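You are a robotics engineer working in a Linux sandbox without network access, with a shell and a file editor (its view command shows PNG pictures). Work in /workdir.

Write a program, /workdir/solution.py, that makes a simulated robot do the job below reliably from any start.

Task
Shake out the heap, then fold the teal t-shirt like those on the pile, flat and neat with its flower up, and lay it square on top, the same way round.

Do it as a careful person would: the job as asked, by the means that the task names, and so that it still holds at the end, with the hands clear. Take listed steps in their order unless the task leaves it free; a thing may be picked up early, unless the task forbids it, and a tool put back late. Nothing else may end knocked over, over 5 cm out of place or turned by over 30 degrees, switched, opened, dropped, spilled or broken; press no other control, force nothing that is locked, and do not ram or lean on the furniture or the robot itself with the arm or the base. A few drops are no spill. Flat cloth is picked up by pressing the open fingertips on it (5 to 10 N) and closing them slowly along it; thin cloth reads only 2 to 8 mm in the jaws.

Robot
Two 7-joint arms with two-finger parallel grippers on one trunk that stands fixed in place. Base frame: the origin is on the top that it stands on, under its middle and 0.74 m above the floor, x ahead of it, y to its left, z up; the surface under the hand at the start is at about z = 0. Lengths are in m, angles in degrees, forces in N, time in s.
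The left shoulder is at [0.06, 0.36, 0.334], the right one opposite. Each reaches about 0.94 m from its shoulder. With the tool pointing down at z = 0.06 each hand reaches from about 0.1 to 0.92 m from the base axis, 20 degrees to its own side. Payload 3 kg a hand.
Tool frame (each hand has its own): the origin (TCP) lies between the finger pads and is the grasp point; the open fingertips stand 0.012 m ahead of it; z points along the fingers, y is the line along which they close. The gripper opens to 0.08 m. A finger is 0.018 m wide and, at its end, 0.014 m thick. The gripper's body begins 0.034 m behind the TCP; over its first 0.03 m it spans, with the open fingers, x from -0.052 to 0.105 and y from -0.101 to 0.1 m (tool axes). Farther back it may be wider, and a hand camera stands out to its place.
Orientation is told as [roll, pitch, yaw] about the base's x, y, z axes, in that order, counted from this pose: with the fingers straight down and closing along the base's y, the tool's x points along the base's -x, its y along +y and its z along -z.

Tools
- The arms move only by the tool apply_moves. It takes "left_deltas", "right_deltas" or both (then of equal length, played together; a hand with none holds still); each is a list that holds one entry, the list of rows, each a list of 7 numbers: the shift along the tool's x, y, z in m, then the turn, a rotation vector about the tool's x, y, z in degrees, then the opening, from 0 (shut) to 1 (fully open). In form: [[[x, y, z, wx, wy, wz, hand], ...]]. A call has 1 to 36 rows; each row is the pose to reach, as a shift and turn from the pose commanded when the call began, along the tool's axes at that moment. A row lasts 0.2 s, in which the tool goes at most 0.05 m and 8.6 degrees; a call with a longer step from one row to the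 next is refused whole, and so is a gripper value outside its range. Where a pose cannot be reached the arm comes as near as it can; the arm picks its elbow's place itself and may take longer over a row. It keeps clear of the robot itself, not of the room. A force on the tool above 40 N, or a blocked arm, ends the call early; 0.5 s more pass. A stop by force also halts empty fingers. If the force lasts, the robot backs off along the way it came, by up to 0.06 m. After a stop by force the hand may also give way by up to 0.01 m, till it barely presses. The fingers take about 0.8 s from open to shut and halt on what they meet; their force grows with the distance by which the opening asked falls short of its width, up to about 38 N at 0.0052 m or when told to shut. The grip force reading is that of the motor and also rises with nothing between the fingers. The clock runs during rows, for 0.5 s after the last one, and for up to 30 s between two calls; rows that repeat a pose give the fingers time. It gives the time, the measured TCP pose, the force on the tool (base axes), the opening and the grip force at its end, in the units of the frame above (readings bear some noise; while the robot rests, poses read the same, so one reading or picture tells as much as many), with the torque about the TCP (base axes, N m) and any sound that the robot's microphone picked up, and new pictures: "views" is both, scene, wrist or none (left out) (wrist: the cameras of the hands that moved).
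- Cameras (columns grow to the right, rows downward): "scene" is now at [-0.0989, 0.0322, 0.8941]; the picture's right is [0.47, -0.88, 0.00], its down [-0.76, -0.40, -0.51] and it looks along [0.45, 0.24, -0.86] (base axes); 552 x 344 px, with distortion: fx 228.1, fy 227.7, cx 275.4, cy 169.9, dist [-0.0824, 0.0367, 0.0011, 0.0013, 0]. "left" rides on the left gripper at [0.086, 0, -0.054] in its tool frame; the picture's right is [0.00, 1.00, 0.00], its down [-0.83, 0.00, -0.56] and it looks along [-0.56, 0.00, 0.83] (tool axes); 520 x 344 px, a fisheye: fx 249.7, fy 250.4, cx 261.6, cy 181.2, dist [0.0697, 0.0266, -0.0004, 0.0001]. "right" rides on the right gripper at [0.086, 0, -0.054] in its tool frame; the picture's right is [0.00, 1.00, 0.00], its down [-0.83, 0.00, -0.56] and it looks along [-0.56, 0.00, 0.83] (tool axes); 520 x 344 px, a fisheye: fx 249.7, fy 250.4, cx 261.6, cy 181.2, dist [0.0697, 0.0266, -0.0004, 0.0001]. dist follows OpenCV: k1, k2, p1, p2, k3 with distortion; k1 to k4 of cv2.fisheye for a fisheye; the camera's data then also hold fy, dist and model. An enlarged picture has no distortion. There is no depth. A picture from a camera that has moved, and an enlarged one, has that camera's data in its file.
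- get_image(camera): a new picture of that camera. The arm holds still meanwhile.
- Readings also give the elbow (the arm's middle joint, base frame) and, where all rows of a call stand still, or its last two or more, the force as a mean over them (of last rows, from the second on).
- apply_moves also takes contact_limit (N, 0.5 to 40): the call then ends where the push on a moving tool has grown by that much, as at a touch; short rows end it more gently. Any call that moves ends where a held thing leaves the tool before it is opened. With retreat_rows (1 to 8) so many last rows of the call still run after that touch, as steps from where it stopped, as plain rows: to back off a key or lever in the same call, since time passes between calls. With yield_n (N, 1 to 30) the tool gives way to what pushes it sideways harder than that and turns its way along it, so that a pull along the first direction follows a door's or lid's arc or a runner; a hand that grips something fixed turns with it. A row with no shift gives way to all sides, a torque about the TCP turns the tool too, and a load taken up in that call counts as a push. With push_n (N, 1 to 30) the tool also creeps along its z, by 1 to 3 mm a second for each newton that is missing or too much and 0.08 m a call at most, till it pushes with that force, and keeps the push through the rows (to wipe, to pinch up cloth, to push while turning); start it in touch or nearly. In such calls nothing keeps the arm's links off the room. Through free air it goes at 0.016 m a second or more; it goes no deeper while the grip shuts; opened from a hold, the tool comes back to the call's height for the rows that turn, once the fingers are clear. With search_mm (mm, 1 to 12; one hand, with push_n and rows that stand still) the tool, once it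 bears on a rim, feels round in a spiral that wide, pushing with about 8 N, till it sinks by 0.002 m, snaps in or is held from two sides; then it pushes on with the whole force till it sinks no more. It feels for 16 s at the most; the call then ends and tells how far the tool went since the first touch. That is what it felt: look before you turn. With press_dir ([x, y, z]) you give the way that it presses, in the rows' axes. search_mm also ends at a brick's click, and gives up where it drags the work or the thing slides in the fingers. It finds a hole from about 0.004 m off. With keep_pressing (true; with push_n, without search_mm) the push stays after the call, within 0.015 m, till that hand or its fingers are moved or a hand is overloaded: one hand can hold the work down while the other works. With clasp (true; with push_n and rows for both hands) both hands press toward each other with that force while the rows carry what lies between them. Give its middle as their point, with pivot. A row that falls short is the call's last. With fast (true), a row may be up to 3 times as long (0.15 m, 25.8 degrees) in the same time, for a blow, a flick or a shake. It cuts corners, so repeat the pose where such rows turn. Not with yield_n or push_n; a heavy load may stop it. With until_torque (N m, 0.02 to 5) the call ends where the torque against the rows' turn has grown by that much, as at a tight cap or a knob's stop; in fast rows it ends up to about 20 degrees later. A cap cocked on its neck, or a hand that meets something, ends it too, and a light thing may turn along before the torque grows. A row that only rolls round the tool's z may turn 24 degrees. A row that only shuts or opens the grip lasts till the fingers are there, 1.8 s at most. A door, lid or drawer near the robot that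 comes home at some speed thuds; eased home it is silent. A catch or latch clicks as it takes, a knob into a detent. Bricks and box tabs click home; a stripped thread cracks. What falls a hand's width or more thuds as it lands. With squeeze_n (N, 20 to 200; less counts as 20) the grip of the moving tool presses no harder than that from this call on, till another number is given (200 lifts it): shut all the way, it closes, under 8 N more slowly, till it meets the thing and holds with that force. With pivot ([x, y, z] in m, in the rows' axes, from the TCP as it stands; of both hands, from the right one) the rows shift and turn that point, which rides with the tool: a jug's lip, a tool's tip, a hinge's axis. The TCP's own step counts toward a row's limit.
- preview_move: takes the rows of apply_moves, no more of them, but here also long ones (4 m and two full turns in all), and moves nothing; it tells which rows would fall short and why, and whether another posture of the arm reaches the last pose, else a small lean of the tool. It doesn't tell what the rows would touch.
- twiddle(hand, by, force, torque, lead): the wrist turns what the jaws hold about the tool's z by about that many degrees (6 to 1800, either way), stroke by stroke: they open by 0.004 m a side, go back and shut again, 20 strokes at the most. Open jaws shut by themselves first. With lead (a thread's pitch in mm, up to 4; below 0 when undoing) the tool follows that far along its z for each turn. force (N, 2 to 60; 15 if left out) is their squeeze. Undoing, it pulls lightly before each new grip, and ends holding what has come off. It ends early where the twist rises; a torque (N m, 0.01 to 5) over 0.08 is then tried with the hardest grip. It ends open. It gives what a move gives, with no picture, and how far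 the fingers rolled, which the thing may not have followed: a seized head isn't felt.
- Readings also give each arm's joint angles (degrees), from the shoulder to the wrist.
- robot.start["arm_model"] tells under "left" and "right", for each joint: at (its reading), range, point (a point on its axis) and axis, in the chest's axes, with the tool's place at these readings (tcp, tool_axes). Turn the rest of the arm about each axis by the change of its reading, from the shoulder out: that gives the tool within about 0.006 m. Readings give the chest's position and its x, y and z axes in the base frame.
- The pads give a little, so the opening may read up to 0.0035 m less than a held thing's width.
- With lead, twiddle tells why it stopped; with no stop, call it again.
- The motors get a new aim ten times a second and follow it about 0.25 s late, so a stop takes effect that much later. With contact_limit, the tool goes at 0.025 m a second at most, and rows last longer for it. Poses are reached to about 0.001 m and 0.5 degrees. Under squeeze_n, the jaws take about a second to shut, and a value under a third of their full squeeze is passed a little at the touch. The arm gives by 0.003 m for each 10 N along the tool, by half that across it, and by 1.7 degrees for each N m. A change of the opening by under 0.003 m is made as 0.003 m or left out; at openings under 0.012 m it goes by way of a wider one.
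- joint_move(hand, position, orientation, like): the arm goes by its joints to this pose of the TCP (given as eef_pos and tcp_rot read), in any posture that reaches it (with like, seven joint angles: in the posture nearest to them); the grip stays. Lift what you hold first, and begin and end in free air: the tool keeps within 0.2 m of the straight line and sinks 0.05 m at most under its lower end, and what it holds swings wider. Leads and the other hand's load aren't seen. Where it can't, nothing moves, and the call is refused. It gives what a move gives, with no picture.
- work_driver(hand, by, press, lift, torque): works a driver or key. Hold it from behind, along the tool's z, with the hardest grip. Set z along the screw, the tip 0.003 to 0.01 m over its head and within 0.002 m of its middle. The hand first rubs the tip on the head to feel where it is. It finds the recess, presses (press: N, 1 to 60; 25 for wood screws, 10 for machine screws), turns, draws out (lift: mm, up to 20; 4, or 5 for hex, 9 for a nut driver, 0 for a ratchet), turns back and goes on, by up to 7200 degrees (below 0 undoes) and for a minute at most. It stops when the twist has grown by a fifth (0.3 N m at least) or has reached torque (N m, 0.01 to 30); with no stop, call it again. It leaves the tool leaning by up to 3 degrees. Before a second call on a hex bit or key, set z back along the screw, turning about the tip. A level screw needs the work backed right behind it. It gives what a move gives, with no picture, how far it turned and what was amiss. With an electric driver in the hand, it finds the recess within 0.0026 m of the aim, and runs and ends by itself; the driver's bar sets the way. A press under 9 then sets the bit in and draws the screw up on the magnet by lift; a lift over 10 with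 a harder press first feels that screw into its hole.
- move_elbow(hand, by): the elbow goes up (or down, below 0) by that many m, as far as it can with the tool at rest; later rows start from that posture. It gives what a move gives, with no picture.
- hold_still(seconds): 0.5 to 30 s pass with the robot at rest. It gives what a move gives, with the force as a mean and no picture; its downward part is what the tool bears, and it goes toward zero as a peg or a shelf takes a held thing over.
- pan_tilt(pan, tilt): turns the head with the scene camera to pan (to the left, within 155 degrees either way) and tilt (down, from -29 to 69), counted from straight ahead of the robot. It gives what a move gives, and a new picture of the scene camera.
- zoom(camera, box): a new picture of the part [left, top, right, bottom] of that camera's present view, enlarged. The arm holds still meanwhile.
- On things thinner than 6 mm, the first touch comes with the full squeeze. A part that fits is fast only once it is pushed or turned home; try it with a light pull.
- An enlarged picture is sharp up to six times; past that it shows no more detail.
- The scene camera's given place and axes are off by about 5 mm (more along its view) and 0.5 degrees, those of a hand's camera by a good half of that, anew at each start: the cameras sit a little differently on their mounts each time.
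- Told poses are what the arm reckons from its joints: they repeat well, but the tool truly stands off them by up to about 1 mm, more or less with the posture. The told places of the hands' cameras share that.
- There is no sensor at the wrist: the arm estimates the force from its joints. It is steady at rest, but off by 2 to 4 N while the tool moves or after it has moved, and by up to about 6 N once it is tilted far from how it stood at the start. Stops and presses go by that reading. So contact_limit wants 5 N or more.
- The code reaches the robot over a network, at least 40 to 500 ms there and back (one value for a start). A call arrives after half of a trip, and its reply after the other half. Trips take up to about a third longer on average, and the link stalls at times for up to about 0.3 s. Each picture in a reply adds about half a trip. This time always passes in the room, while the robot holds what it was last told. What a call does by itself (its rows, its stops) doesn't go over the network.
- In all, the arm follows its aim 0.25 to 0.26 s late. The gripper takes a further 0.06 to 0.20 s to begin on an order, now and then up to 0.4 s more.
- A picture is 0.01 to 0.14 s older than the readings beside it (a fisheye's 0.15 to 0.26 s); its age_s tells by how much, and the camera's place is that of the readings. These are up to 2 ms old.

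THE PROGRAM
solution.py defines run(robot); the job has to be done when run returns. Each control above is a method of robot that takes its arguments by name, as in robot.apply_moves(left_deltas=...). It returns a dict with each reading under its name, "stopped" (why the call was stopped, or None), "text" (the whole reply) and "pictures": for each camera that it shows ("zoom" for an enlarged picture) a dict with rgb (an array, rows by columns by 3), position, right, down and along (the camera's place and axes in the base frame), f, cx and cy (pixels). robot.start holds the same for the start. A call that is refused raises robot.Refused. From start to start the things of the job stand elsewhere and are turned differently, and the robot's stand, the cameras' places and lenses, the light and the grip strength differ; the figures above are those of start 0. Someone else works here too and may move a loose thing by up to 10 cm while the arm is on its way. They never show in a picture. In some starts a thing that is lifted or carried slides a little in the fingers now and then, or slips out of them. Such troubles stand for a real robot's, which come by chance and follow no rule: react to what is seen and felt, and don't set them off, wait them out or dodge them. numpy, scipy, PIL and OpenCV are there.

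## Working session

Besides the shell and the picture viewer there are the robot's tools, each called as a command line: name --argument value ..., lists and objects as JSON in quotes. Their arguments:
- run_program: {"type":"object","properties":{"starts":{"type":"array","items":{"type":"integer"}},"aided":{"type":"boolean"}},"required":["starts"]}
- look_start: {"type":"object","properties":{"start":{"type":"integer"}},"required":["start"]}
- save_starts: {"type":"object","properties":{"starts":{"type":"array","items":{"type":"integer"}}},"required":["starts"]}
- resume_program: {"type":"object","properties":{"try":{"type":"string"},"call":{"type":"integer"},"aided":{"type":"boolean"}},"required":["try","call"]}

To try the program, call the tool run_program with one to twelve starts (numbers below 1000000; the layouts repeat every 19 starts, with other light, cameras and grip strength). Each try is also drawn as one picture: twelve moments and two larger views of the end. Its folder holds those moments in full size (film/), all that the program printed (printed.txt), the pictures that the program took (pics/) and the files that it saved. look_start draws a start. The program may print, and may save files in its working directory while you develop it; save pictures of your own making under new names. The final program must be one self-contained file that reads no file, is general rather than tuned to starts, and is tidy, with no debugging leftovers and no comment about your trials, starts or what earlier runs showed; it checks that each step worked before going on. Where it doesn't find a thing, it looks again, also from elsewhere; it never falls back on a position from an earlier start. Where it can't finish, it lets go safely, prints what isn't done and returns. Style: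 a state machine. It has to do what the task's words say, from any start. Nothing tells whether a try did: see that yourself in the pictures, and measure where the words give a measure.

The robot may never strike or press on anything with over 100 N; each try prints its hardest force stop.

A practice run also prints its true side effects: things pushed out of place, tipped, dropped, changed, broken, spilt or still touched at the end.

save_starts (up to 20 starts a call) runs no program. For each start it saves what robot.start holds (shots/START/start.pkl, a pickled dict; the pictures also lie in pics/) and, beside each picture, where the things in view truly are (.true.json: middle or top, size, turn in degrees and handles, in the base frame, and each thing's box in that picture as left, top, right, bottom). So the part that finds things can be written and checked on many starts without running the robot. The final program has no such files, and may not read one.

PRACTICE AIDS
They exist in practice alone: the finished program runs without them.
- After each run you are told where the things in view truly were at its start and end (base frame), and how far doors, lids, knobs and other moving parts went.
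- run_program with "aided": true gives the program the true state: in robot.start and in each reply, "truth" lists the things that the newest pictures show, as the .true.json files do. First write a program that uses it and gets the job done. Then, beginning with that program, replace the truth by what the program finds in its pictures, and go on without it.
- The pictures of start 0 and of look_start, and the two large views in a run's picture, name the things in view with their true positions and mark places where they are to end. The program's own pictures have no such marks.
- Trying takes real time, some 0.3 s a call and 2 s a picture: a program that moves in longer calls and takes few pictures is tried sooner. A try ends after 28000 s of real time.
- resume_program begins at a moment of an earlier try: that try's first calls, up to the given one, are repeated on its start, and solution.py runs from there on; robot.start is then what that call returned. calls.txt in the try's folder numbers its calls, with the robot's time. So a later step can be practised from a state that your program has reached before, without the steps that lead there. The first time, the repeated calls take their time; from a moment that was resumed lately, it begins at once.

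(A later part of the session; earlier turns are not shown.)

View /workdir/pics/m1.png

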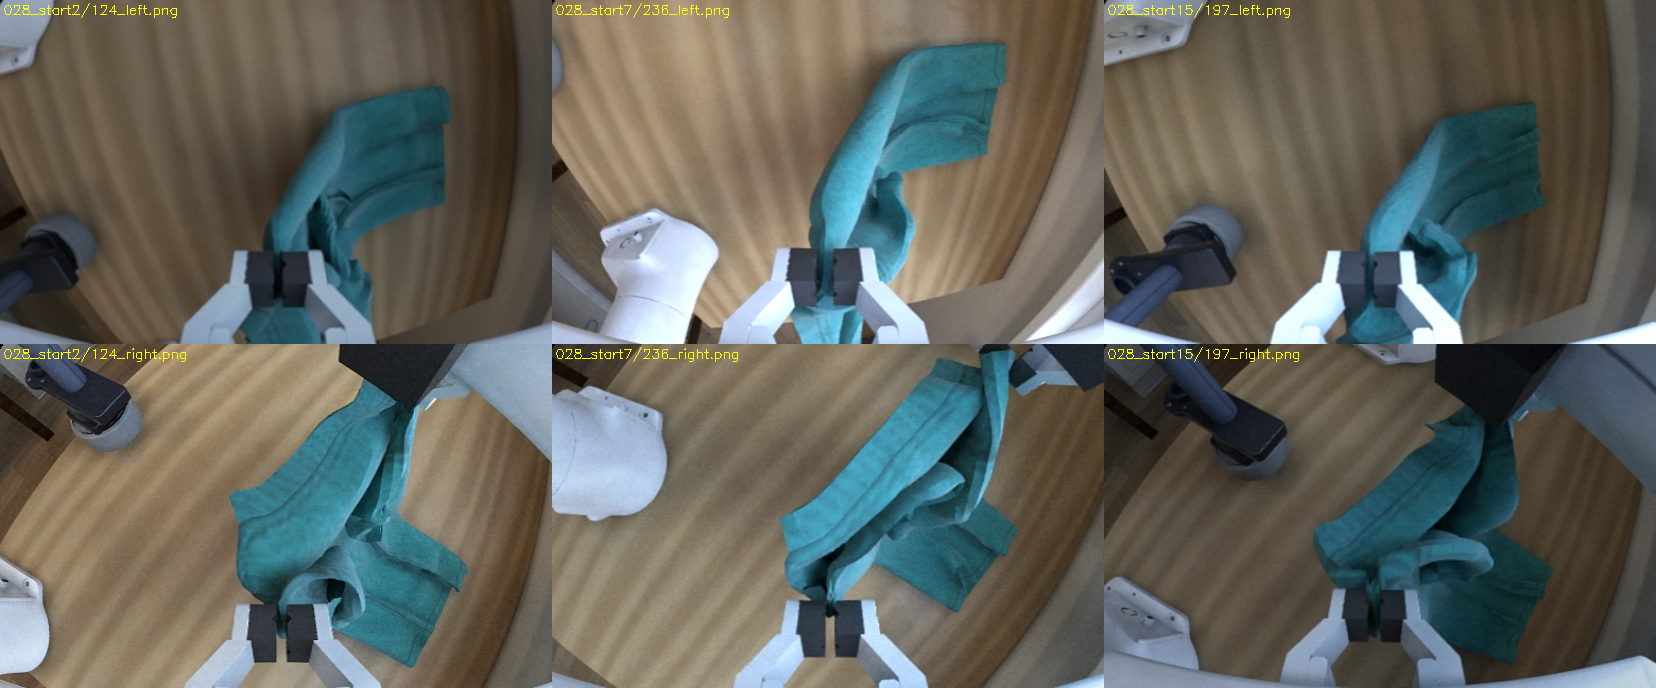

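```bash
cd /workdir; ls; wc -l src/*.py; cat src/p1.py
```

```text
dev
log.txt
pics
runs
shots
solution.py
src
src_v1
src_v2
src_v3
src_v4
start0
tools_summ.py
  439 src/p1.py
  326 src/p2.py
  762 src/p3.py
 1527 total
"""Shakes out a heaped t-shirt, folds it like those on the pile and lays it on top of them.

The heap is lifted and passed from hand to hand by its lowest tip until it hangs by two corners.
It is then spread by those, by its sleeves and by its hem, so that it lies flat and face down with
its collar toward the robot. Both sides are folded in, the collar end is folded over the hem, and
the packet is drawn onto the pile by a corner. Lengths are in m, angles in degrees.
"""

import itertools
import math
from dataclasses import dataclass

import cv2
import numpy as np
from scipy.spatial.distance import cdist
from scipy.spatial.transform import Rotation

HANDS = ("left", "right")
SIDE = {"left": 1.0, "right": -1.0}
OTHER = {"left": "right", "right": "left"}
AHEAD, ACROSS, UP = np.eye(3)
TOOL_DOWN = np.diag([-1.0, 1.0, -1.0])
JAW = 0.08
FINGERTIP = 0.012
HAND_CAMERA = np.array([0.086, 0.0, -0.054])


class Trouble(Exception):
    """A step did not work out."""


# ---------------------------------------------------------------- geometry

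def unit(v):
    v = np.asarray(v, float)
    return v / (np.linalg.norm(v) + 1e-12)


def heading(deg):
    return np.array([math.cos(math.radians(deg)), math.sin(math.radians(deg))])


def angle_of(v):
    return math.degrees(math.atan2(v[1], v[0]))


def wrap(deg):
    return (deg + 180.0) % 360.0 - 180.0


def left_of(v):
    return np.array([-v[1], v[0]])


def at(xy, z):
    return np.array([xy[0], xy[1], z], float)


def turn(axis, deg):
    return Rotation.from_rotvec(unit(axis) * math.radians(deg)).as_matrix()


def turned(v, deg):
    return v * math.cos(math.radians(deg)) + left_of(v) * math.sin(math.radians(deg))


def blend(a, b, share):
    return a @ Rotation.from_rotvec(share * Rotation.from_matrix(a.T @ b).as_rotvec()).as_matrix()


def down(yaw=0.0, tilt=0.0):
    """Fingers down, closing across the heading yaw; a tilt points them toward the camera's side."""
    return turn(UP, yaw) @ TOOL_DOWN @ turn(ACROSS, tilt)


def leaning(yaw, lean):
    """Fingers down, the wrist leaning over by the level vector lean."""
    return turn(at(left_of(lean), 0.0), np.linalg.norm(lean)) @ down(yaw)


def level(azimuth, rise):
    """Fingers about level and side by side, the camera on top."""
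    z = at(heading(azimuth) * math.cos(math.radians(rise)), math.sin(math.radians(rise)))
    y = unit(np.cross(z, UP))
    return np.column_stack([np.cross(y, z), y, z])


def yaw_of(axes):
    return wrap(angle_of(axes[:, 1]) - 90.0)


def tip_height(axes, opening=0.0):
    """How high the grasp point stands when the fingertips touch."""
    return -FINGERTIP * axes[2, 2] + 0.009 * abs(axes[2, 0]) + (0.01 + opening / 2) * abs(axes[2, 1])


@dataclass
class Frame:
    """A place and a direction on the table, with a length along it and a width across."""

    origin: np.ndarray
    along: np.ndarray
    length: float = 0.0
    width: float = 0.0

    def point(self, u, v=0.0):
        return self.origin + u * self.along + v * left_of(self.along)

    def middle(self):
        return self.point(self.length / 2)

    def moved(self, pivot, to, spin):
        """The rectangle once its point pivot has gone to a place and it has turned about that."""
        return Frame(to + turned(self.origin - pivot, spin), turned(self.along, spin), self.length, self.width)

    def local(self, points):
        d = np.asarray(points)[..., :2] - self.origin
        return d @ self.along, d @ left_of(self.along)

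    def corners(self, margin=0.0):
        half = self.width / 2 + margin
        ends = -margin, self.length + margin
        return np.array([self.point(ends[i], s * half) for i, s in ((0, 1), (0, -1), (1, -1), (1, 1))])

    def outside(self, points):
        """How far the points lie outside the rectangle."""
        u, v = self.local(points)
        return np.hypot(np.maximum(np.abs(u - self.length / 2) - self.length / 2, 0),
                        np.maximum(np.abs(v) - self.width / 2, 0))


# ---------------------------------------------------------------- cameras

def project(pic, points):
    d = np.asarray(points, float) - pic["position"]
    x, y, z = d @ pic["right"], d @ pic["down"], d @ pic["along"]
    k = pic.get("dist")
    if pic.get("model") == "fisheye":
        r = np.hypot(x, y) + 1e-12
        a = np.arctan2(r, z)
        a2 = np.minimum(a * a, 3.0)
        s = a * (1 + a2 * (k[0] + a2 * (k[1] + a2 * (k[2] + a2 * k[3])))) / r
        u, v = x * s, y * s
    else:
        z = np.maximum(z, 1e-3)
        u, v = x / z, y / z
        if k is not None:
            r2 = np.minimum(u * u + v * v, 2.5)
            s = 1 + r2 * (k[0] + r2 * (k[1] + r2 * k[4]))
            u, v = (u * s + 2 * k[2] * u * v + k[3] * (r2 + 2 * u * u),
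                    v * s + k[2] * (r2 + 2 * v * v) + 2 * k[3] * u * v)
    return np.stack([pic["f"] * u + pic["cx"], pic.get("fy", pic["f"]) * v + pic["cy"]], -1)


def rays(pic, pixels):
    pixels = np.asarray(pixels, float).reshape(-1, 1, 2)
    lens = np.array([[pic["f"], 0, pic["cx"]], [0, pic.get("fy", pic["f"]), pic["cy"]], [0, 0, 1.0]])
    k = None if pic.get("dist") is None else np.asarray(pic["dist"], float)
    undo = cv2.fisheye.undistortPoints if pic.get("model") == "fisheye" else cv2.undistortPoints
    n = undo(pixels, lens, k).reshape(-1, 2)
    d = n[:, :1] * pic["right"] + n[:, 1:] * pic["down"] + pic["along"]
    return d / np.linalg.norm(d, axis=1, keepdims=True)


def on_plane(pic, pixels, point, normal=UP):
    d = rays(pic, pixels)
    return pic["position"] + d * (((point - pic["position"]) @ normal) / (d @ normal))[:, None]


def crossing(origins, directions):
    """The point nearest to some rays, and by how much the worst of them misses it."""
    across = [np.eye(3) - np.outer(d, d) for d in directions]
    p = np.linalg.solve(sum(across) + 1e-9 * np.eye(3), sum(a @ o for a, o in zip(across, origins)))
    return p, max(np.linalg.norm(a @ (p - o)) for a, o in zip(across, origins))


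def sample(image, pixels):
    u, v = np.rint(pixels[..., 0]).astype(int), np.rint(pixels[..., 1]).astype(int)
    inside = (u >= 0) & (v >= 0) & (u < image.shape[1]) & (v < image.shape[0])
    return np.where(inside, image[v.clip(0, image.shape[0] - 1), u.clip(0, image.shape[1] - 1)], 0)


def disc(radius):
    return cv2.getStructuringElement(cv2.MORPH_ELLIPSE, (2 * radius + 1,) * 2)


def teal(rgb):
    r, g, b = cv2.split(cv2.GaussianBlur(rgb.astype(np.float32), (0, 0), 0.8))
    cyan = np.minimum(g, b)
    mask = (r < 0.72 * g - 2) & (r < 0.78 * b - 2) & (b < 1.5 * g) & (g < 1.5 * b)
    mask |= (cyan > 240) & (r < cyan - 30)
    return cv2.morphologyEx(mask.astype(np.uint8), cv2.MORPH_OPEN, np.ones((2, 2), np.uint8))


def outlines(mask):
    mask = cv2.morphologyEx(mask, cv2.MORPH_CLOSE, disc(2))
    found, _ = cv2.findContours(mask, cv2.RETR_EXTERNAL, cv2.CHAIN_APPROX_NONE)
    return sorted((c[:, 0] for c in found), key=lambda c: -cv2.contourArea(c))


def filled(outline, shape):
    return cv2.fillPoly(np.zeros(shape[:2], np.uint8), [outline], 1)


def printed(pic, outline):
    """The pixels inside an outline that are much redder than the cloth: the flower."""
    inside = cv2.erode(filled(outline, pic["rgb"].shape), disc(3)) > 0
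    red, green = (pic["rgb"][..., i].astype(np.float32) for i in (0, 1))
    if not inside.any():
        return np.zeros((0, 2))
    bright = red > max(1.7 * np.median(red[inside]), 0.6 * np.median(green[inside]))
    return np.argwhere(inside & bright & (red > 0.75 * green))[:, ::-1].astype(float)


# ---------------------------------------------------------------- the table and what lies on it

def table_edges(views):
    """The far and the left edge of the top, each None if unseen: the lines where its warm colour ends."""
    xs, ys = np.arange(0.2, 1.2, 0.005), np.arange(-0.35, 1.2, 0.005)
    grid = np.stack(np.meshgrid(xs, ys, [0.0], indexing="ij"), -1)[:, :, 0]
    middle = np.ix_(xs < 0.55, ys < 0.3)
    drops = np.zeros((2, len(xs), len(ys)))
    for pic in views:
        colour = np.log(cv2.GaussianBlur(pic["rgb"].astype(np.float32), (0, 0), 0.8) + 4)
        pixels = project(pic, grid)
        seen = sample(np.ones(colour.shape[:2]), pixels) > 0
        warmth = sample(colour[..., 0] + colour[..., 1] - 2 * colour[..., 2], pixels)
        if seen[middle].mean() < 0.3:
            continue
        wood = np.median(warmth[middle][seen[middle]])
        for axis in (0, 1):
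            before, after = (np.mean([np.roll(warmth, s * k, axis) for k in (1, 2, 3, 4)], 0) for s in (1, -1))
            valid = np.roll(seen, 4, axis) & np.roll(seen, -4, axis) & (before > wood - 0.25)
            drops[axis] = np.maximum(drops[axis], np.clip(before - after - 0.1, 0, 0.2) * valid)

    def strongest(drop, places):
        score = np.convolve(drop, [1, 2, 3, 2, 1], "same") * (places > 0.45) * (places < 1.15)
        return float(places[np.argmax(score)]) if score.max() > 0.18 else None

    far = strongest(drops[0][:, ys < 0.35].mean(1), xs)
    return far, far and strongest(drops[1][xs < far].mean(0), ys)


class Patch:
    """A piece of teal cloth that lies at about the height z, as one picture shows it."""

    def __init__(self, pic, outline, z):
        self.pic, self.outline, self.z = pic, outline, z
        self.edge = on_plane(pic, outline, z * UP)[:, :2]
        moments = cv2.moments(self.edge.astype(np.float32))
        self.area = moments["m00"]
        self.centre = np.array([moments["m10"], moments["m01"]]) / max(self.area, 1e-9)
        self.mask = filled(outline, pic["rgb"].shape)
        self.whole = bool((outline > 1).all() and (outline < np.array(self.mask.shape[::-1]) - 2).all())
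        self.flower_pixels = printed(pic, outline)
        self.flower_area = self.area * len(self.flower_pixels) / self.mask.sum()

    def flower(self):
        """The middle of the flower, if all of it shows."""
        if self.flower_area < 0.0008:
            return None
        return on_plane(self.pic, self.flower_pixels, self.z * UP)[:, :2].mean(0)

    def flowers(self):
        """The middle of each flower that shows whole, and the heading of one of its five petals."""
        points = on_plane(self.pic, self.flower_pixels, self.z * UP)[:, :2] if len(self.flower_pixels) else []
        found, share = [], self.flower_area / max(len(points), 1)
        while len(points) * share > 0.0006:
            middle = points[np.argmax((cdist(points[::5], points) < 0.045).sum(1)) * 5]
            for _ in range(4):
                near = np.linalg.norm(points - middle, axis=1) < 0.055
                middle = points[near].mean(0)
            offsets = (points[near] - middle) @ [1, 1j]
            petals = np.sum(np.abs(offsets) ** 3 * np.exp(5j * np.angle(offsets))) / np.sum(np.abs(offsets) ** 3)
            spin = np.angle(petals, deg=True) / 5
            sizes = np.bincount(np.rint((np.angle(offsets, deg=True) - spin) / 72).astype(int) % 5, minlength=5)
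            if near.sum() * share > 0.0006 and abs(petals) > 0.15 and sizes.min() > 0.55 * sizes.max():
                found.append((middle, spin))
            points = points[~near]
        return found

    def covers(self, points):
        points = np.asarray(points)
        return sample(self.mask, project(self.pic, np.insert(points, 2, self.z, axis=-1))) > 0

    def inward(self, point, reach=0.05):
        """The direction from a point of the edge into the cloth."""
        grid = np.mgrid[-1:1.01:0.1, -1:1.01:0.1].reshape(2, -1).T * reach
        grid = grid[np.hypot(*grid.T) <= reach]
        inside = grid[self.covers(point + grid)]
        return unit(inside.mean(0) if len(inside) else self.centre - point)

    def thickest(self):
        """The point that lies farthest from the edge."""
        depth = cv2.distanceTransform(self.mask, cv2.DIST_L2, 3)
        return on_plane(self.pic, np.unravel_index(np.argmax(depth), depth.shape)[::-1], self.z * UP)[0, :2]

    def box(self, toward):
        """The smallest rectangle round the cloth, along the side nearest to the direction toward."""
        angle = cv2.minAreaRect(self.edge.astype(np.float32))[2]
        along = max((heading(angle + k) for k in (0, 90, 180, 270)), key=lambda d: d @ toward)
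        u, v = self.edge @ along, self.edge @ left_of(along)
        return Frame(u.min() * along + (v.min() + v.max()) / 2 * left_of(along), along, np.ptp(u), np.ptp(v))

    def sides(self, frame, u):
        """Where the cloth ends on the right and on the left at u along the frame."""
        us, vs = frame.local(self.edge)
        near = vs[np.abs(us - u) < 0.005]
        return (near.min(), near.max()) if len(near) else (0.0, 0.0)

    def end(self, frame, v):
        """Where the cloth begins along the frame at v across it."""
        us, vs = frame.local(self.edge)
        near = us[np.abs(vs - v) < 0.005]
        return near.min() if len(near) else np.nan

    def seam(self, frame):
        """How plainly a dark seam runs along the edge where the frame begins."""
        vs, us = np.arange(-0.1, 0.101, 0.02), np.arange(0.002, 0.027, 0.002)
        ends = np.polyfit(vs, [self.end(frame, v) for v in vs], 4)
        vs = np.arange(-0.1, 0.1, 0.004)
        points = frame.point((np.polyval(ends, vs)[:, None] + us)[..., None], vs[:, None, None])
        pixels = project(self.pic, np.insert(points, 2, self.z, axis=-1)).astype(np.float32)
        green = cv2.remap(self.pic["rgb"][..., 1].astype(np.float32), pixels[..., 0], pixels[..., 1], cv2.INTER_LINEAR)
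        cuts = np.log(green + 4).reshape(5, -1, len(us)).mean(1)
        return np.median((np.minimum(cuts[:, :-4], cuts[:, 4:]) - cuts[:, 2:-2]).max(1))


def patches(pic, z, bounds, skip=None):
    """The pieces of teal cloth within the bounds, the largest first; skip is a rectangle to leave out."""
    mask = teal(pic["rgb"])
    where = np.argwhere(mask)
    if len(where):
        place = on_plane(pic, where[:, ::-1], z * UP)
        wrong = (bounds.outside(place) > 0) | ((place - pic["position"]) @ pic["along"] < 0)
        if skip is not None:
            wrong |= skip.outside(place) < 0.02
        mask[tuple(where[wrong].T)] = 0
    found = [Patch(pic, c, z) for c in outlines(mask)[:5] if cv2.contourArea(c) > 20]
    return sorted((p for p in found if p.area > 0.001), key=lambda p: -p.area)


def as_folded(patch):
    """The frame of a folded shirt from its fold to its collar, if the patch is one with its flower up."""
    flower = patch.flower()
    if flower is None or not patch.whole:
        return None
    box = patch.box(AHEAD[:2])
    box = patch.box(box.middle() - flower)
    square = patch.area > 0.84 * box.length * box.width
    sized = 0.17 < box.length < 0.28 and 0.13 < box.width < 0.24
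    return box if square and sized and abs(box.local(flower)[1]) < 0.025 else None


def as_body(patch, toward, reach):
    """The frame of a shirt from the middle of its hem, if it lies open for so far that way from the hem."""
    frame = Frame(patch.centre, unit(toward))
    steps = np.arange(0.05, reach, 0.01)
    slope = offset = 0.0
    for _ in range(4):
        frame = Frame(frame.point(0, offset), unit(frame.along + np.clip(slope, -0.3, 0.3) * left_of(frame.along)))
        hem = np.array([patch.end(frame, v) for v in np.arange(-0.1, 0.101, 0.02)])
        if np.isnan(hem).any():
            return None
        frame.origin = frame.point(np.median(hem))
        sides = np.array([patch.sides(frame, u) for u in steps])
        slope, offset = np.polyfit(steps, sides.mean(1), 1)
    widths = sides[:, 1] - sides[:, 0]
    frame.width, frame.length = np.median(widths), frame.local(patch.edge)[0].max()
    straight = np.abs(hem - np.polyval(np.polyfit(range(len(hem)), hem, 1), range(len(hem)))).max() < 0.015
    even = 0.25 < widths.min() and widths.max() < 0.36 and np.ptp(widths) < 0.06
    return frame if straight and even and np.ptp(hem) < 0.06 else None


def open_hem(patch):
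    """The frame of a shirt from its hem, whichever way that lies, if it lies open."""
    frames = [frame for way in range(0, 360, 30) if (frame := as_body(patch, heading(way), 0.16))]
    frame = max(frames, key=patch.seam, default=None)
    return frame if frame and patch.seam(frame) > 0.018 else None


# ---------------------------------------------------------------- hanging cloth

def hanging_outline(pic, grip):
    """The outline of the teal patch that lies most along the plumb line under the grip."""
    plumb = project(pic, grip - np.linspace(0.03, 0.4, 38)[:, None] * UP)
    best, most = None, 0
    for c in outlines(teal(pic["rgb"]))[:4]:
        if cv2.contourArea(c) > 400:
            score = sample(cv2.dilate(filled(c, pic["rgb"].shape), disc(12)), plumb).sum()
            if score > most:
                best, most = c, score
    return best


def flower_shows(pic, grip):
    """Whether a shirt that hangs by its hem turns its flower to the camera."""
    outline = hanging_outline(pic, grip)
    pixels = [] if outline is None else printed(pic, outline)
    if len(pixels) == 0:
        return False
    off = on_plane(pic, pixels, grip, AHEAD) - (grip - 0.27 * UP)
    return ((np.abs(off[:, 1]) < 0.07) & (np.abs(off[:, 2]) < 0.12)).sum() > 0.01 * cv2.contourArea(outline)


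def low_tips(pic, outline, grip):
    """Rays to the downward tips of a hanging outline, the lowest first."""
    z = on_plane(pic, outline, grip, unit((grip - pic["position"]) * [1, 1, 0]))[:, 2]
    around = np.min([np.roll(z, k) for k in range(-18, 19)], axis=0)
    tips = [i for i in np.argsort(z) if z[i] <= around[i] and z[i] < z.min() + 0.06]
    return [rays(pic, outline[(np.abs(outline - outline[i]).max(1) < 12) & (z < z[i] + 0.002)].mean(0))[0]
            for i in tips[:4]]


def lowest_tip(scene, a, b, grip):
    """The middle of the cloth just over the lowest tip that hangs from the grip, from two hand views."""
    edges = [hanging_outline(p, grip) for p in (scene, a, b)]
    if any(e is None for e in edges):
        return None
    masks = [filled(e, p["rgb"].shape) for e, p in zip(edges, (scene, a, b))]
    loose = cv2.dilate(masks[0], disc(10))
    found = []
    for i, ray_a in enumerate(low_tips(a, edges[1], grip)):
        for j, ray_b in enumerate(low_tips(b, edges[2], grip)):
            p, gap = crossing([a["position"], b["position"]], [ray_a, ray_b])
            off = np.linalg.norm((p - grip)[:2])
            unseen = 1 - sample(loose, project(scene, p))
            if gap < 0.012 and off < 0.16:
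                found.append((p[2] + 4 * gap + 0.004 * (i + j) + max(0, off - 0.1) + 0.03 * unseen, p))
    if not found:
        return None
    tip = middle = min(found, key=lambda f: f[0])[1]
    grid = np.mgrid[-0.03:0.0301:0.002, -0.03:0.0301:0.002].reshape(2, -1).T
    grid = grid[np.hypot(*grid.T) < 0.03]
    for rise in (0.008, 0.015, 0.022):
        cut = np.column_stack([middle[:2] + grid * (0.4 + 25 * rise), np.full(len(grid), tip[2] + rise)])
        inside = (sample(masks[1], project(a, cut)) > 0) & (sample(masks[2], project(b, cut)) > 0)
        middle = cut[inside].mean(0) if inside.any() else at(middle, tip[2] + rise)
    return middle
```

```bash
cd /workdir; cat src/p2.py
```

```text
# ---------------------------------------------------------------- the arms and the room

# Balls round an upright arm: link, then ahead of its base, toward the other arm, up, and radius.
HULL = np.array([
    (0, 0, 0, 0.05, 0.09), (0, 0, 0, 0.15, 0.07), (1, 0, 0, 0.24, 0.06), (1, 0, -0.07, 0.334, 0.062),
    (2, 0, 0.07, 0.334, 0.062), (2, 0, 0, 0.45, 0.06), (2, 0, 0, 0.52, 0.06), (3, 0, 0, 0.58, 0.058),
    (3, 0.082, 0.055, 0.65, 0.058), (4, 0.082, -0.055, 0.65, 0.058), (4, 0, 0, 0.73, 0.06),
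    (5, 0, 0, 0.81, 0.058), (5, 0, 0.045, 0.86, 0.05), (5, 0, 0.08, 0.91, 0.035), (5, 0, 0.09, 0.97, 0.035),
    (5, 0, 0.075, 1.034, 0.052), (6, 0, 0, 1.034, 0.05), (6, -0.088, 0, 0.995, 0.05),
    (6, -0.088, 0, 1.05, 0.05), (7, -0.088, 0, 1.11, 0.047), (7, -0.088, 0.075, 1.175, 0.031),
    (7, -0.088, -0.075, 1.175, 0.031), (7, -0.088, 0.028, 1.173, 0.033), (7, -0.088, -0.028, 1.173, 0.033),
    (7, -0.002, 0, 1.18, 0.025), (7, 0.008, 0, 1.191, 0.009)]
    + [(7, -0.088 + x, y, 1.191, 0.009) for x in (-0.017, 0.017) for y in (-0.092, 0.092)])
LINK, RADIUS = HULL[:, 0].astype(int), HULL[:, 4]
TRUNK, WRIST = LINK <= 2, HULL[:, 3] > 0.95
MAST = np.array([(0.04, 0, 0.0, 0.045)] + [(-0.02 - 0.1 * z, 0, z, 0.035) for z in np.arange(0.05, 0.9, 0.08)])


def gap(a, radii_a, b, radii_b):
    """The least room between two sets of balls."""
    distance = np.linalg.norm(a[..., :, None, :] - b[..., None, :, :], axis=-1)
    return (distance - radii_a[:, None] - radii_b).min((-2, -1))


def crowding(room, plenty):
    """The cost of having less room than plenty; having none is out of the question."""
    return np.where(room < 0, math.inf, 600 * np.maximum(plenty - room, 0))


class Arm:
    """A kinematic model of one arm that works on many postures at once."""

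    def __init__(self, start, hand):
        model = start["arm_model"][hand]
        chest, axes = np.array(start["chest position"]), np.array(start["chest axes"])
        self.zero = np.array(model["at"], float)
        self.low, self.high = np.array(model["range"], float).T
        self.points = chest + np.array(model["point"]) @ axes
        self.spins = np.array([unit(a) for a in np.array(model["axis"]) @ axes])
        self.cross = [np.cross(np.eye(3), a) for a in self.spins]
        self.tcp, self.tool = chest + np.array(model["tcp"]) @ axes, (np.array(model["tool_axes"]) @ axes).T
        self.shoulder, self.side = self.points[0, :2], SIDE[hand]
        turns, shifts = self.links(np.zeros((1, 7)))
        upright = HULL[:, 1:4] * [1, -self.side, 1] + at(self.shoulder, 0.0)
        self.hull = np.einsum("bji,bj->bi", turns[0, LINK], upright - shifts[0, LINK])

    def links(self, q):
        angles = np.radians(q - self.zero)[..., None, None]
        turns, shifts = [np.tile(np.eye(3), (len(q), 1, 1))], [np.zeros((len(q), 3))]
        for i, k in enumerate(self.cross):
            pivot = turns[-1] @ self.points[i] + shifts[-1]
            turns.append(turns[-1] @ (np.eye(3) + np.sin(angles[:, i]) * k + (1 - np.cos(angles[:, i])) * (k @ k)))
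            shifts.append(pivot - turns[-1] @ self.points[i])
        return np.stack(turns, 1), np.stack(shifts, 1)

    def tool_at(self, q):
        turns, shifts = self.links(q)
        return list(zip(turns[:, 7] @ self.tcp + shifts[:, 7], turns[:, 7] @ self.tool))

    def upright(self, place, axes):
        """The posture with the elbow on top that reaches a pose."""
        azimuth = -self.side * angle_of(place[:2] - self.shoulder)
        return self.solve(np.array([[azimuth, -25.0, 0.0, 140.0, 0.0, 65.0, azimuth]]), place[None], axes[None], 20)[0][0]

    def balls(self, q):
        turns, shifts = self.links(q)
        return np.einsum("nbij,bj->nbi", turns[:, LINK], self.hull) + shifts[:, LINK]

    def solve(self, q, places, axes, rounds=5):
        """The postures nearest to q that reach the poses, and by how much they fall short."""
        for left in range(rounds, -1, -1):
            turns, shifts = self.links(q)
            tcp = turns[:, 7] @ self.tcp + shifts[:, 7]
            twist = Rotation.from_matrix(axes @ (turns[:, 7] @ self.tool).transpose(0, 2, 1)).as_rotvec()
            error = np.hstack([places - tcp, 0.3 * twist])
            if left == 0 or np.abs(error).max() < 0.001:
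                return q, np.linalg.norm(error, axis=1)
            spins = np.einsum("nkij,kj->nki", turns[:, :7], self.spins)
            pivots = np.einsum("nkij,kj->nki", turns[:, :7], self.points) + shifts[:, :7]
            jacobian = np.concatenate([np.cross(spins, tcp[:, None] - pivots), 0.3 * spins], -1)
            for _ in range(2):
                square = jacobian.transpose(0, 2, 1) @ jacobian + 1e-4 * np.eye(6)
                step = np.degrees(jacobian @ np.linalg.solve(square, error[..., None]))[..., 0]
                jacobian[((q <= self.low + 1) & (step < 0)) | ((q >= self.high - 1) & (step > 0))] = 0
            step *= np.minimum(1, 20 / (np.abs(step).max(1, keepdims=True) + 1e-9))
            q = np.clip(q + step, self.low + 1, self.high - 1)


@dataclass
class Room:
    """What the arms have to keep off: walls at the far and the left edge, a sill, the top, the pile.

    Until they are measured, the walls are taken to stand as near as the home poses allow.
    """

    far: float = 0.6
    left: float = 0.54
    pile: Frame = None
    pile_top: float = 0.0

    def bounds(self):
        return Frame(np.array([-0.12, self.left - 0.8]), AHEAD[:2], self.far + 0.12, 1.6)

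    def to_walls(self, balls):
        x, y, z = np.moveaxis(balls, -1, 0)
        sill = np.hypot(np.maximum(self.far - 0.055 - x, 0), np.maximum(np.abs(z - 0.171) - 0.016, 0))
        return (np.minimum(np.minimum(self.far - x, self.left - y), sill) - RADIUS).min(-1)

    def to_ground(self, balls):
        room = balls[..., 2]
        if self.pile:
            room = np.minimum(room, np.hypot(self.pile.outside(balls), np.maximum(room - self.pile_top, 0)))
        return (room - RADIUS)[..., ~TRUNK].min(-1)


class Rig:
    """The two arms: tracks their poses, vets ways for them and turns those into rows.

    A way is a list of (place, axes, opening) in the base frame, where None or a missing entry
    keeps the value before; the hands pass the points of their ways in step.
    """

    def __init__(self, robot):
        self.robot = robot
        self.now = robot.start
        self.room = Room()
        self.arms = {h: Arm(robot.start, h) for h in HANDS}
        self.pose = {h: self.measured(h) for h in HANDS}
        self.grip = {h: 1.0 if self.width(h) > 0.015 else 0.0 for h in HANDS}

    def measured(self, hand):
        rotation = Rotation.from_euler("xyz", self.now[hand + "_tcp_rot"], degrees=True).as_matrix()
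        return np.array(self.now[hand + "_eef_pos"], float), rotation @ TOOL_DOWN

    def place(self, hand):
        return self.pose[hand][0].copy()

    def axes(self, hand):
        return self.pose[hand][1]

    def joints(self, hand):
        return np.array(self.now[hand + "_joint angles"], float)

    def width(self, hand):
        return self.now[hand + "_gripper_width"]

    def holds(self, hand):
        return self.grip[hand] == 0.0 and self.width(hand) > 0.0008

    def call(self, tool, **options):
        try:
            reply = getattr(self.robot, tool)(**options)
        except self.robot.Refused as refusal:
            raise Trouble(f"{tool} was refused ({refusal})") from refusal
        if "left_eef_pos" in reply:
            self.now = reply
        return reply

    def picture(self, camera):
        return self.call("get_image", camera=camera)["pictures"][camera]

    def head_view(self, pan, tilt):
        return self.call("pan_tilt", pan=float(pan), tilt=float(tilt))["pictures"]["scene"]

    def close_view(self):
        return self.call("zoom", camera="scene", box=[76, 0, 476, 280])["pictures"]["zoom"]

    def knots(self, hand, way, count):
        knots = [(*self.pose[hand], self.grip[hand])]
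        for point in list(way) + [()] * (count - len(way)):
            knots.append(tuple(o if n is None else n for o, n in zip(knots[-1], (*point, None, None, None))))
        return knots

    def rehearse(self, offers):
        """For each hand and each of its ways: the hull along it, the room that it has, and its strain."""
        count = max(len(way) for ways in offers.values() for way in ways)
        tracks, steps = {}, np.ones(count)
        for hand in HANDS:
            knots = [self.knots(hand, way, count) for way in offers.get(hand, [[]])]
            places, axes = (np.array([[k[i] for k in way] for way in knots], float) for i in (0, 1))
            spins = Rotation.from_matrix((axes[:, :-1].swapaxes(2, 3) @ axes[:, 1:]).reshape(-1, 3, 3))
            spins = spins.as_rotvec().reshape(len(knots), count, 3)
            tracks[hand] = places, axes, spins
            steps = np.max([steps, np.linalg.norm(np.diff(places, axis=1), axis=2).max(0) / 0.06,
                            np.linalg.norm(spins, axis=2).max(0) / 0.35], 0)
        results = {}
        for hand, (places, axes, spins) in tracks.items():
            arm, q = self.arms[hand], np.tile(self.joints(hand), (len(places), 1))
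            postures, misses = [q], []
            for i, n in enumerate(np.ceil(steps).astype(int)):
                for s in np.arange(1, n + 1) / n:
                    q, miss = arm.solve(q, (1 - s) * places[:, i] + s * places[:, i + 1],
                                        axes[:, i] @ Rotation.from_rotvec(s * spins[:, i]).as_matrix())
                    postures.append(q)
                    misses.append(miss)
            q = np.stack(postures, 1)
            balls = arm.balls(q.reshape(-1, 7)).reshape(len(q), -1, len(HULL), 3)
            rooms = np.array([self.room.to_walls(balls) - 0.015,
                              gap(balls[:, :, WRIST], RADIUS[WRIST], balls[:, :, TRUNK], RADIUS[TRUNK]) - 0.02,
                              gap(balls[:, :, ~TRUNK], RADIUS[~TRUNK], MAST[:, :3], MAST[:, 3]) - 0.005,
                              3 * self.room.to_ground(balls) - 0.015])
            lacking = np.minimum(rooms[..., :1] - 0.002, 0)
            travel = np.minimum(q - arm.low, arm.high - q)[:, 1:].min((1, 2))
            whirl, wrist = np.abs(np.diff(q, axis=1)).max((1, 2)), q[:, 1:, 5].min(1)
            strain = (2 * np.maximum(12 - travel, 0) + 60 * (travel < 2) + np.maximum(whirl - 30, 0)
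                      + 0.25 * np.maximum(15 - wrist, 0) ** 2 + crowding(0.05 - 15 * np.max(misses, 0), 0.02))
            results[hand] = balls, (rooms - lacking)[..., 1:].min((0, 2)), strain
        return results

    def choose(self, offers, most_strain=math.inf):
        """Of the (cost, way) offered for each hand, the cheapest ways that leave room; None if there are none."""
        results = self.rehearse({h: [way for _, way in o] for h, o in offers.items()})
        picks, costs, hulls = [], [], []
        for hand, (balls, room, strain) in results.items():
            cost = np.zeros(1)
            if hand in offers:
                cost = np.array([c for c, _ in offers[hand]]) + strain + crowding(room, 0.02)
                cost[strain > most_strain] = math.inf
            picks.append([i for i in np.argsort(cost)[:120] if cost[i] < math.inf])
            costs.append(cost[picks[-1]])
            hulls.append(balls[picks[-1]])
        if not all(picks):
            return None
        left, right = hulls
        wanted = min(0.022, gap(left[0, 0], RADIUS, right[0, 0], RADIUS) - 0.004)
        costs, extra, seen = costs[0][:, None] + costs[1], 0.0, set()
        while (costs + extra).min() < math.inf:
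            i, j = np.unravel_index(np.argmin(costs + extra), costs.shape)
            moment = 1 + np.argmin(gap(left[i, 1:], RADIUS, right[j, 1:], RADIUS))
            if moment in seen:
                return {h: offers[h][pick[k]][1] for h, pick, k in zip(HANDS, picks, (i, j)) if h in offers}
            seen.add(moment)
            rooms = np.array([gap(hull, RADIUS, right[:, moment], RADIUS) for hull in left[:, moment]])
            extra = np.maximum(extra, crowding(rooms - wanted, 0.033))
        return None

    def safe(self, ways):
        results = self.rehearse({h: [way] for h, way in ways.items()})
        between = gap(results["left"][0][0], RADIUS, results["right"][0][0], RADIUS)
        return between.min() > min(0.012, between[0] - 0.006) and all(results[h][1][0] > -0.015 for h in ways)

    def rows(self, ways, speed, ease):
        """The poses along the ways, one for each row, with gentler ends for a greater ease."""
        count = max(len(way) for way in ways.values())
        knots = {h: self.knots(h, way, count) for h, way in ways.items()}
        spins = {h: [Rotation.from_matrix(a[1].T @ b[1]).as_rotvec() for a, b in zip(k, k[1:])] for h, k in knots.items()}
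        times = np.cumsum([0.0] + [
            max(max(0.2, np.linalg.norm(np.subtract(k[i + 1][0], k[i][0])) / (0.2 * speed),
                    np.linalg.norm(spins[h][i]) / (0.2 * max(0.72, 2.9 * speed))) for h, k in knots.items())
            for i in range(count)])
        steps = math.ceil(times[-1])
        paths = {h: [] for h in ways}
        for t in np.cumsum(np.convolve(np.full(steps, times[-1] / steps), np.full(ease, 1 / ease))):
            i = min(int(np.searchsorted(times, t, "right")) - 1, count - 1)
            s = min(1.0, (t - times[i]) / (times[i + 1] - times[i]))
            for h, k in knots.items():
                paths[h].append((np.add(k[i][0], s * np.subtract(k[i + 1][0], k[i][0])),
                                 k[i][1] @ Rotation.from_rotvec(s * spins[h][i]).as_matrix(), k[i + 1][2]))
        return paths

    def play(self, paths, **options):
        """Runs equally long lists of poses, one a row, and checks that the hands arrive with their loads."""
        loaded = [h for h, path in paths.items() if self.holds(h) and path[-1][2] == 0.0]
        pressed = "push_n" in options
        while all(paths.values()):
            rows = {}
            for hand, path in paths.items():
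                p0, r0 = self.pose[hand]
                rows[hand + "_deltas"] = [[
                    [*map(float, r0.T @ (p - p0)), *map(float, Rotation.from_matrix(r0.T @ r).as_rotvec(degrees=True)),
                     float(opening)] for p, r, opening in path[:36]]]
            stopped = self.call("apply_moves", **rows, **options)["stopped"]
            off = np.array([[np.linalg.norm(self.measured(h)[0] - p) for p, _, _ in path[:36]] for h, path in paths.items()])
            last = off.shape[1] - 1 if pressed or off[:, -1].max() < 0.015 else int(np.argmin(off.sum(0)))
            for (hand, path), miss in zip(paths.items(), off[:, last]):
                p, r, self.grip[hand] = path[last]
                self.pose[hand] = self.measured(hand) if stopped or pressed or miss > 0.008 else (p, r)
            if stopped:
                raise Trouble(f"a move was stopped ({stopped})")
            if off[:, last].max() > 0.03 and not pressed:
                raise Trouble("a hand did not get to its place")
            if not all(self.holds(h) for h in loaded):
                raise Trouble("the shirt slipped out of the fingers")
            paths = {h: path[last + 1:] for h, path in paths.items()}

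    def move(self, ways, speed=0.245, ease=2, rest=0, **options):
        if not self.safe(ways):
            raise Trouble("there is no room for a move")
        if speed > 0.245:
            options["fast"] = True
        self.play({h: p + p[-1:] * rest for h, p in self.rows(ways, speed, ease).items()}, **options)

    def set_jaws(self, hands, opening):
        self.play({h: [(*self.pose[h], opening / JAW)] for h in hands})

    def clear_swing(self, hand, goal):
        """Whether an arm has room to go by its joints to a posture."""
        postures = np.linspace(self.joints(hand), goal, 16)
        balls, other = self.arms[hand].balls(postures), self.arms[OTHER[hand]].balls(self.joints(OTHER[hand])[None])
        rooms = np.array([self.room.to_walls(balls) - 0.015, self.room.to_ground(balls) - 0.01,
                          gap(balls, RADIUS, other, RADIUS) - 0.025, [p[2] - 0.12 for p, _ in self.arms[hand].tool_at(postures)]])
        return bool((rooms > np.minimum(rooms[:, :1] - 0.002, 0)).all())

    def swing(self, hand, place, axes):
        """Brings an arm by its joints to the upright posture for a pose, if there is room; tells whether it is there."""
        goal = self.arms[hand].upright(place, axes)
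        if np.abs(goal - self.joints(hand)).max() < 15 and np.linalg.norm(place - self.place(hand)) < 0.01:
            return True
        if not self.clear_swing(hand, goal):
            return False
        angles = Rotation.from_matrix(axes @ TOOL_DOWN).as_euler("xyz", degrees=True)
        self.call("joint_move", hand=hand, position=place.tolist(), orientation=angles.tolist(), like=goal.tolist())
        self.pose[hand] = self.measured(hand)
        return True

    def raise_elbows(self, hands, beyond=12):
        """Brings wandered elbows back to the top with the tools at rest; tells whether any was moved."""
        raised = False
        for hand in hands:
            goal = self.arms[hand].upright(*self.pose[hand])
            if np.abs(goal - self.joints(hand)).max() > beyond and self.clear_swing(hand, goal):
                self.call("move_elbow", hand=hand, by=0.3)
                raised = True
        return raised
```

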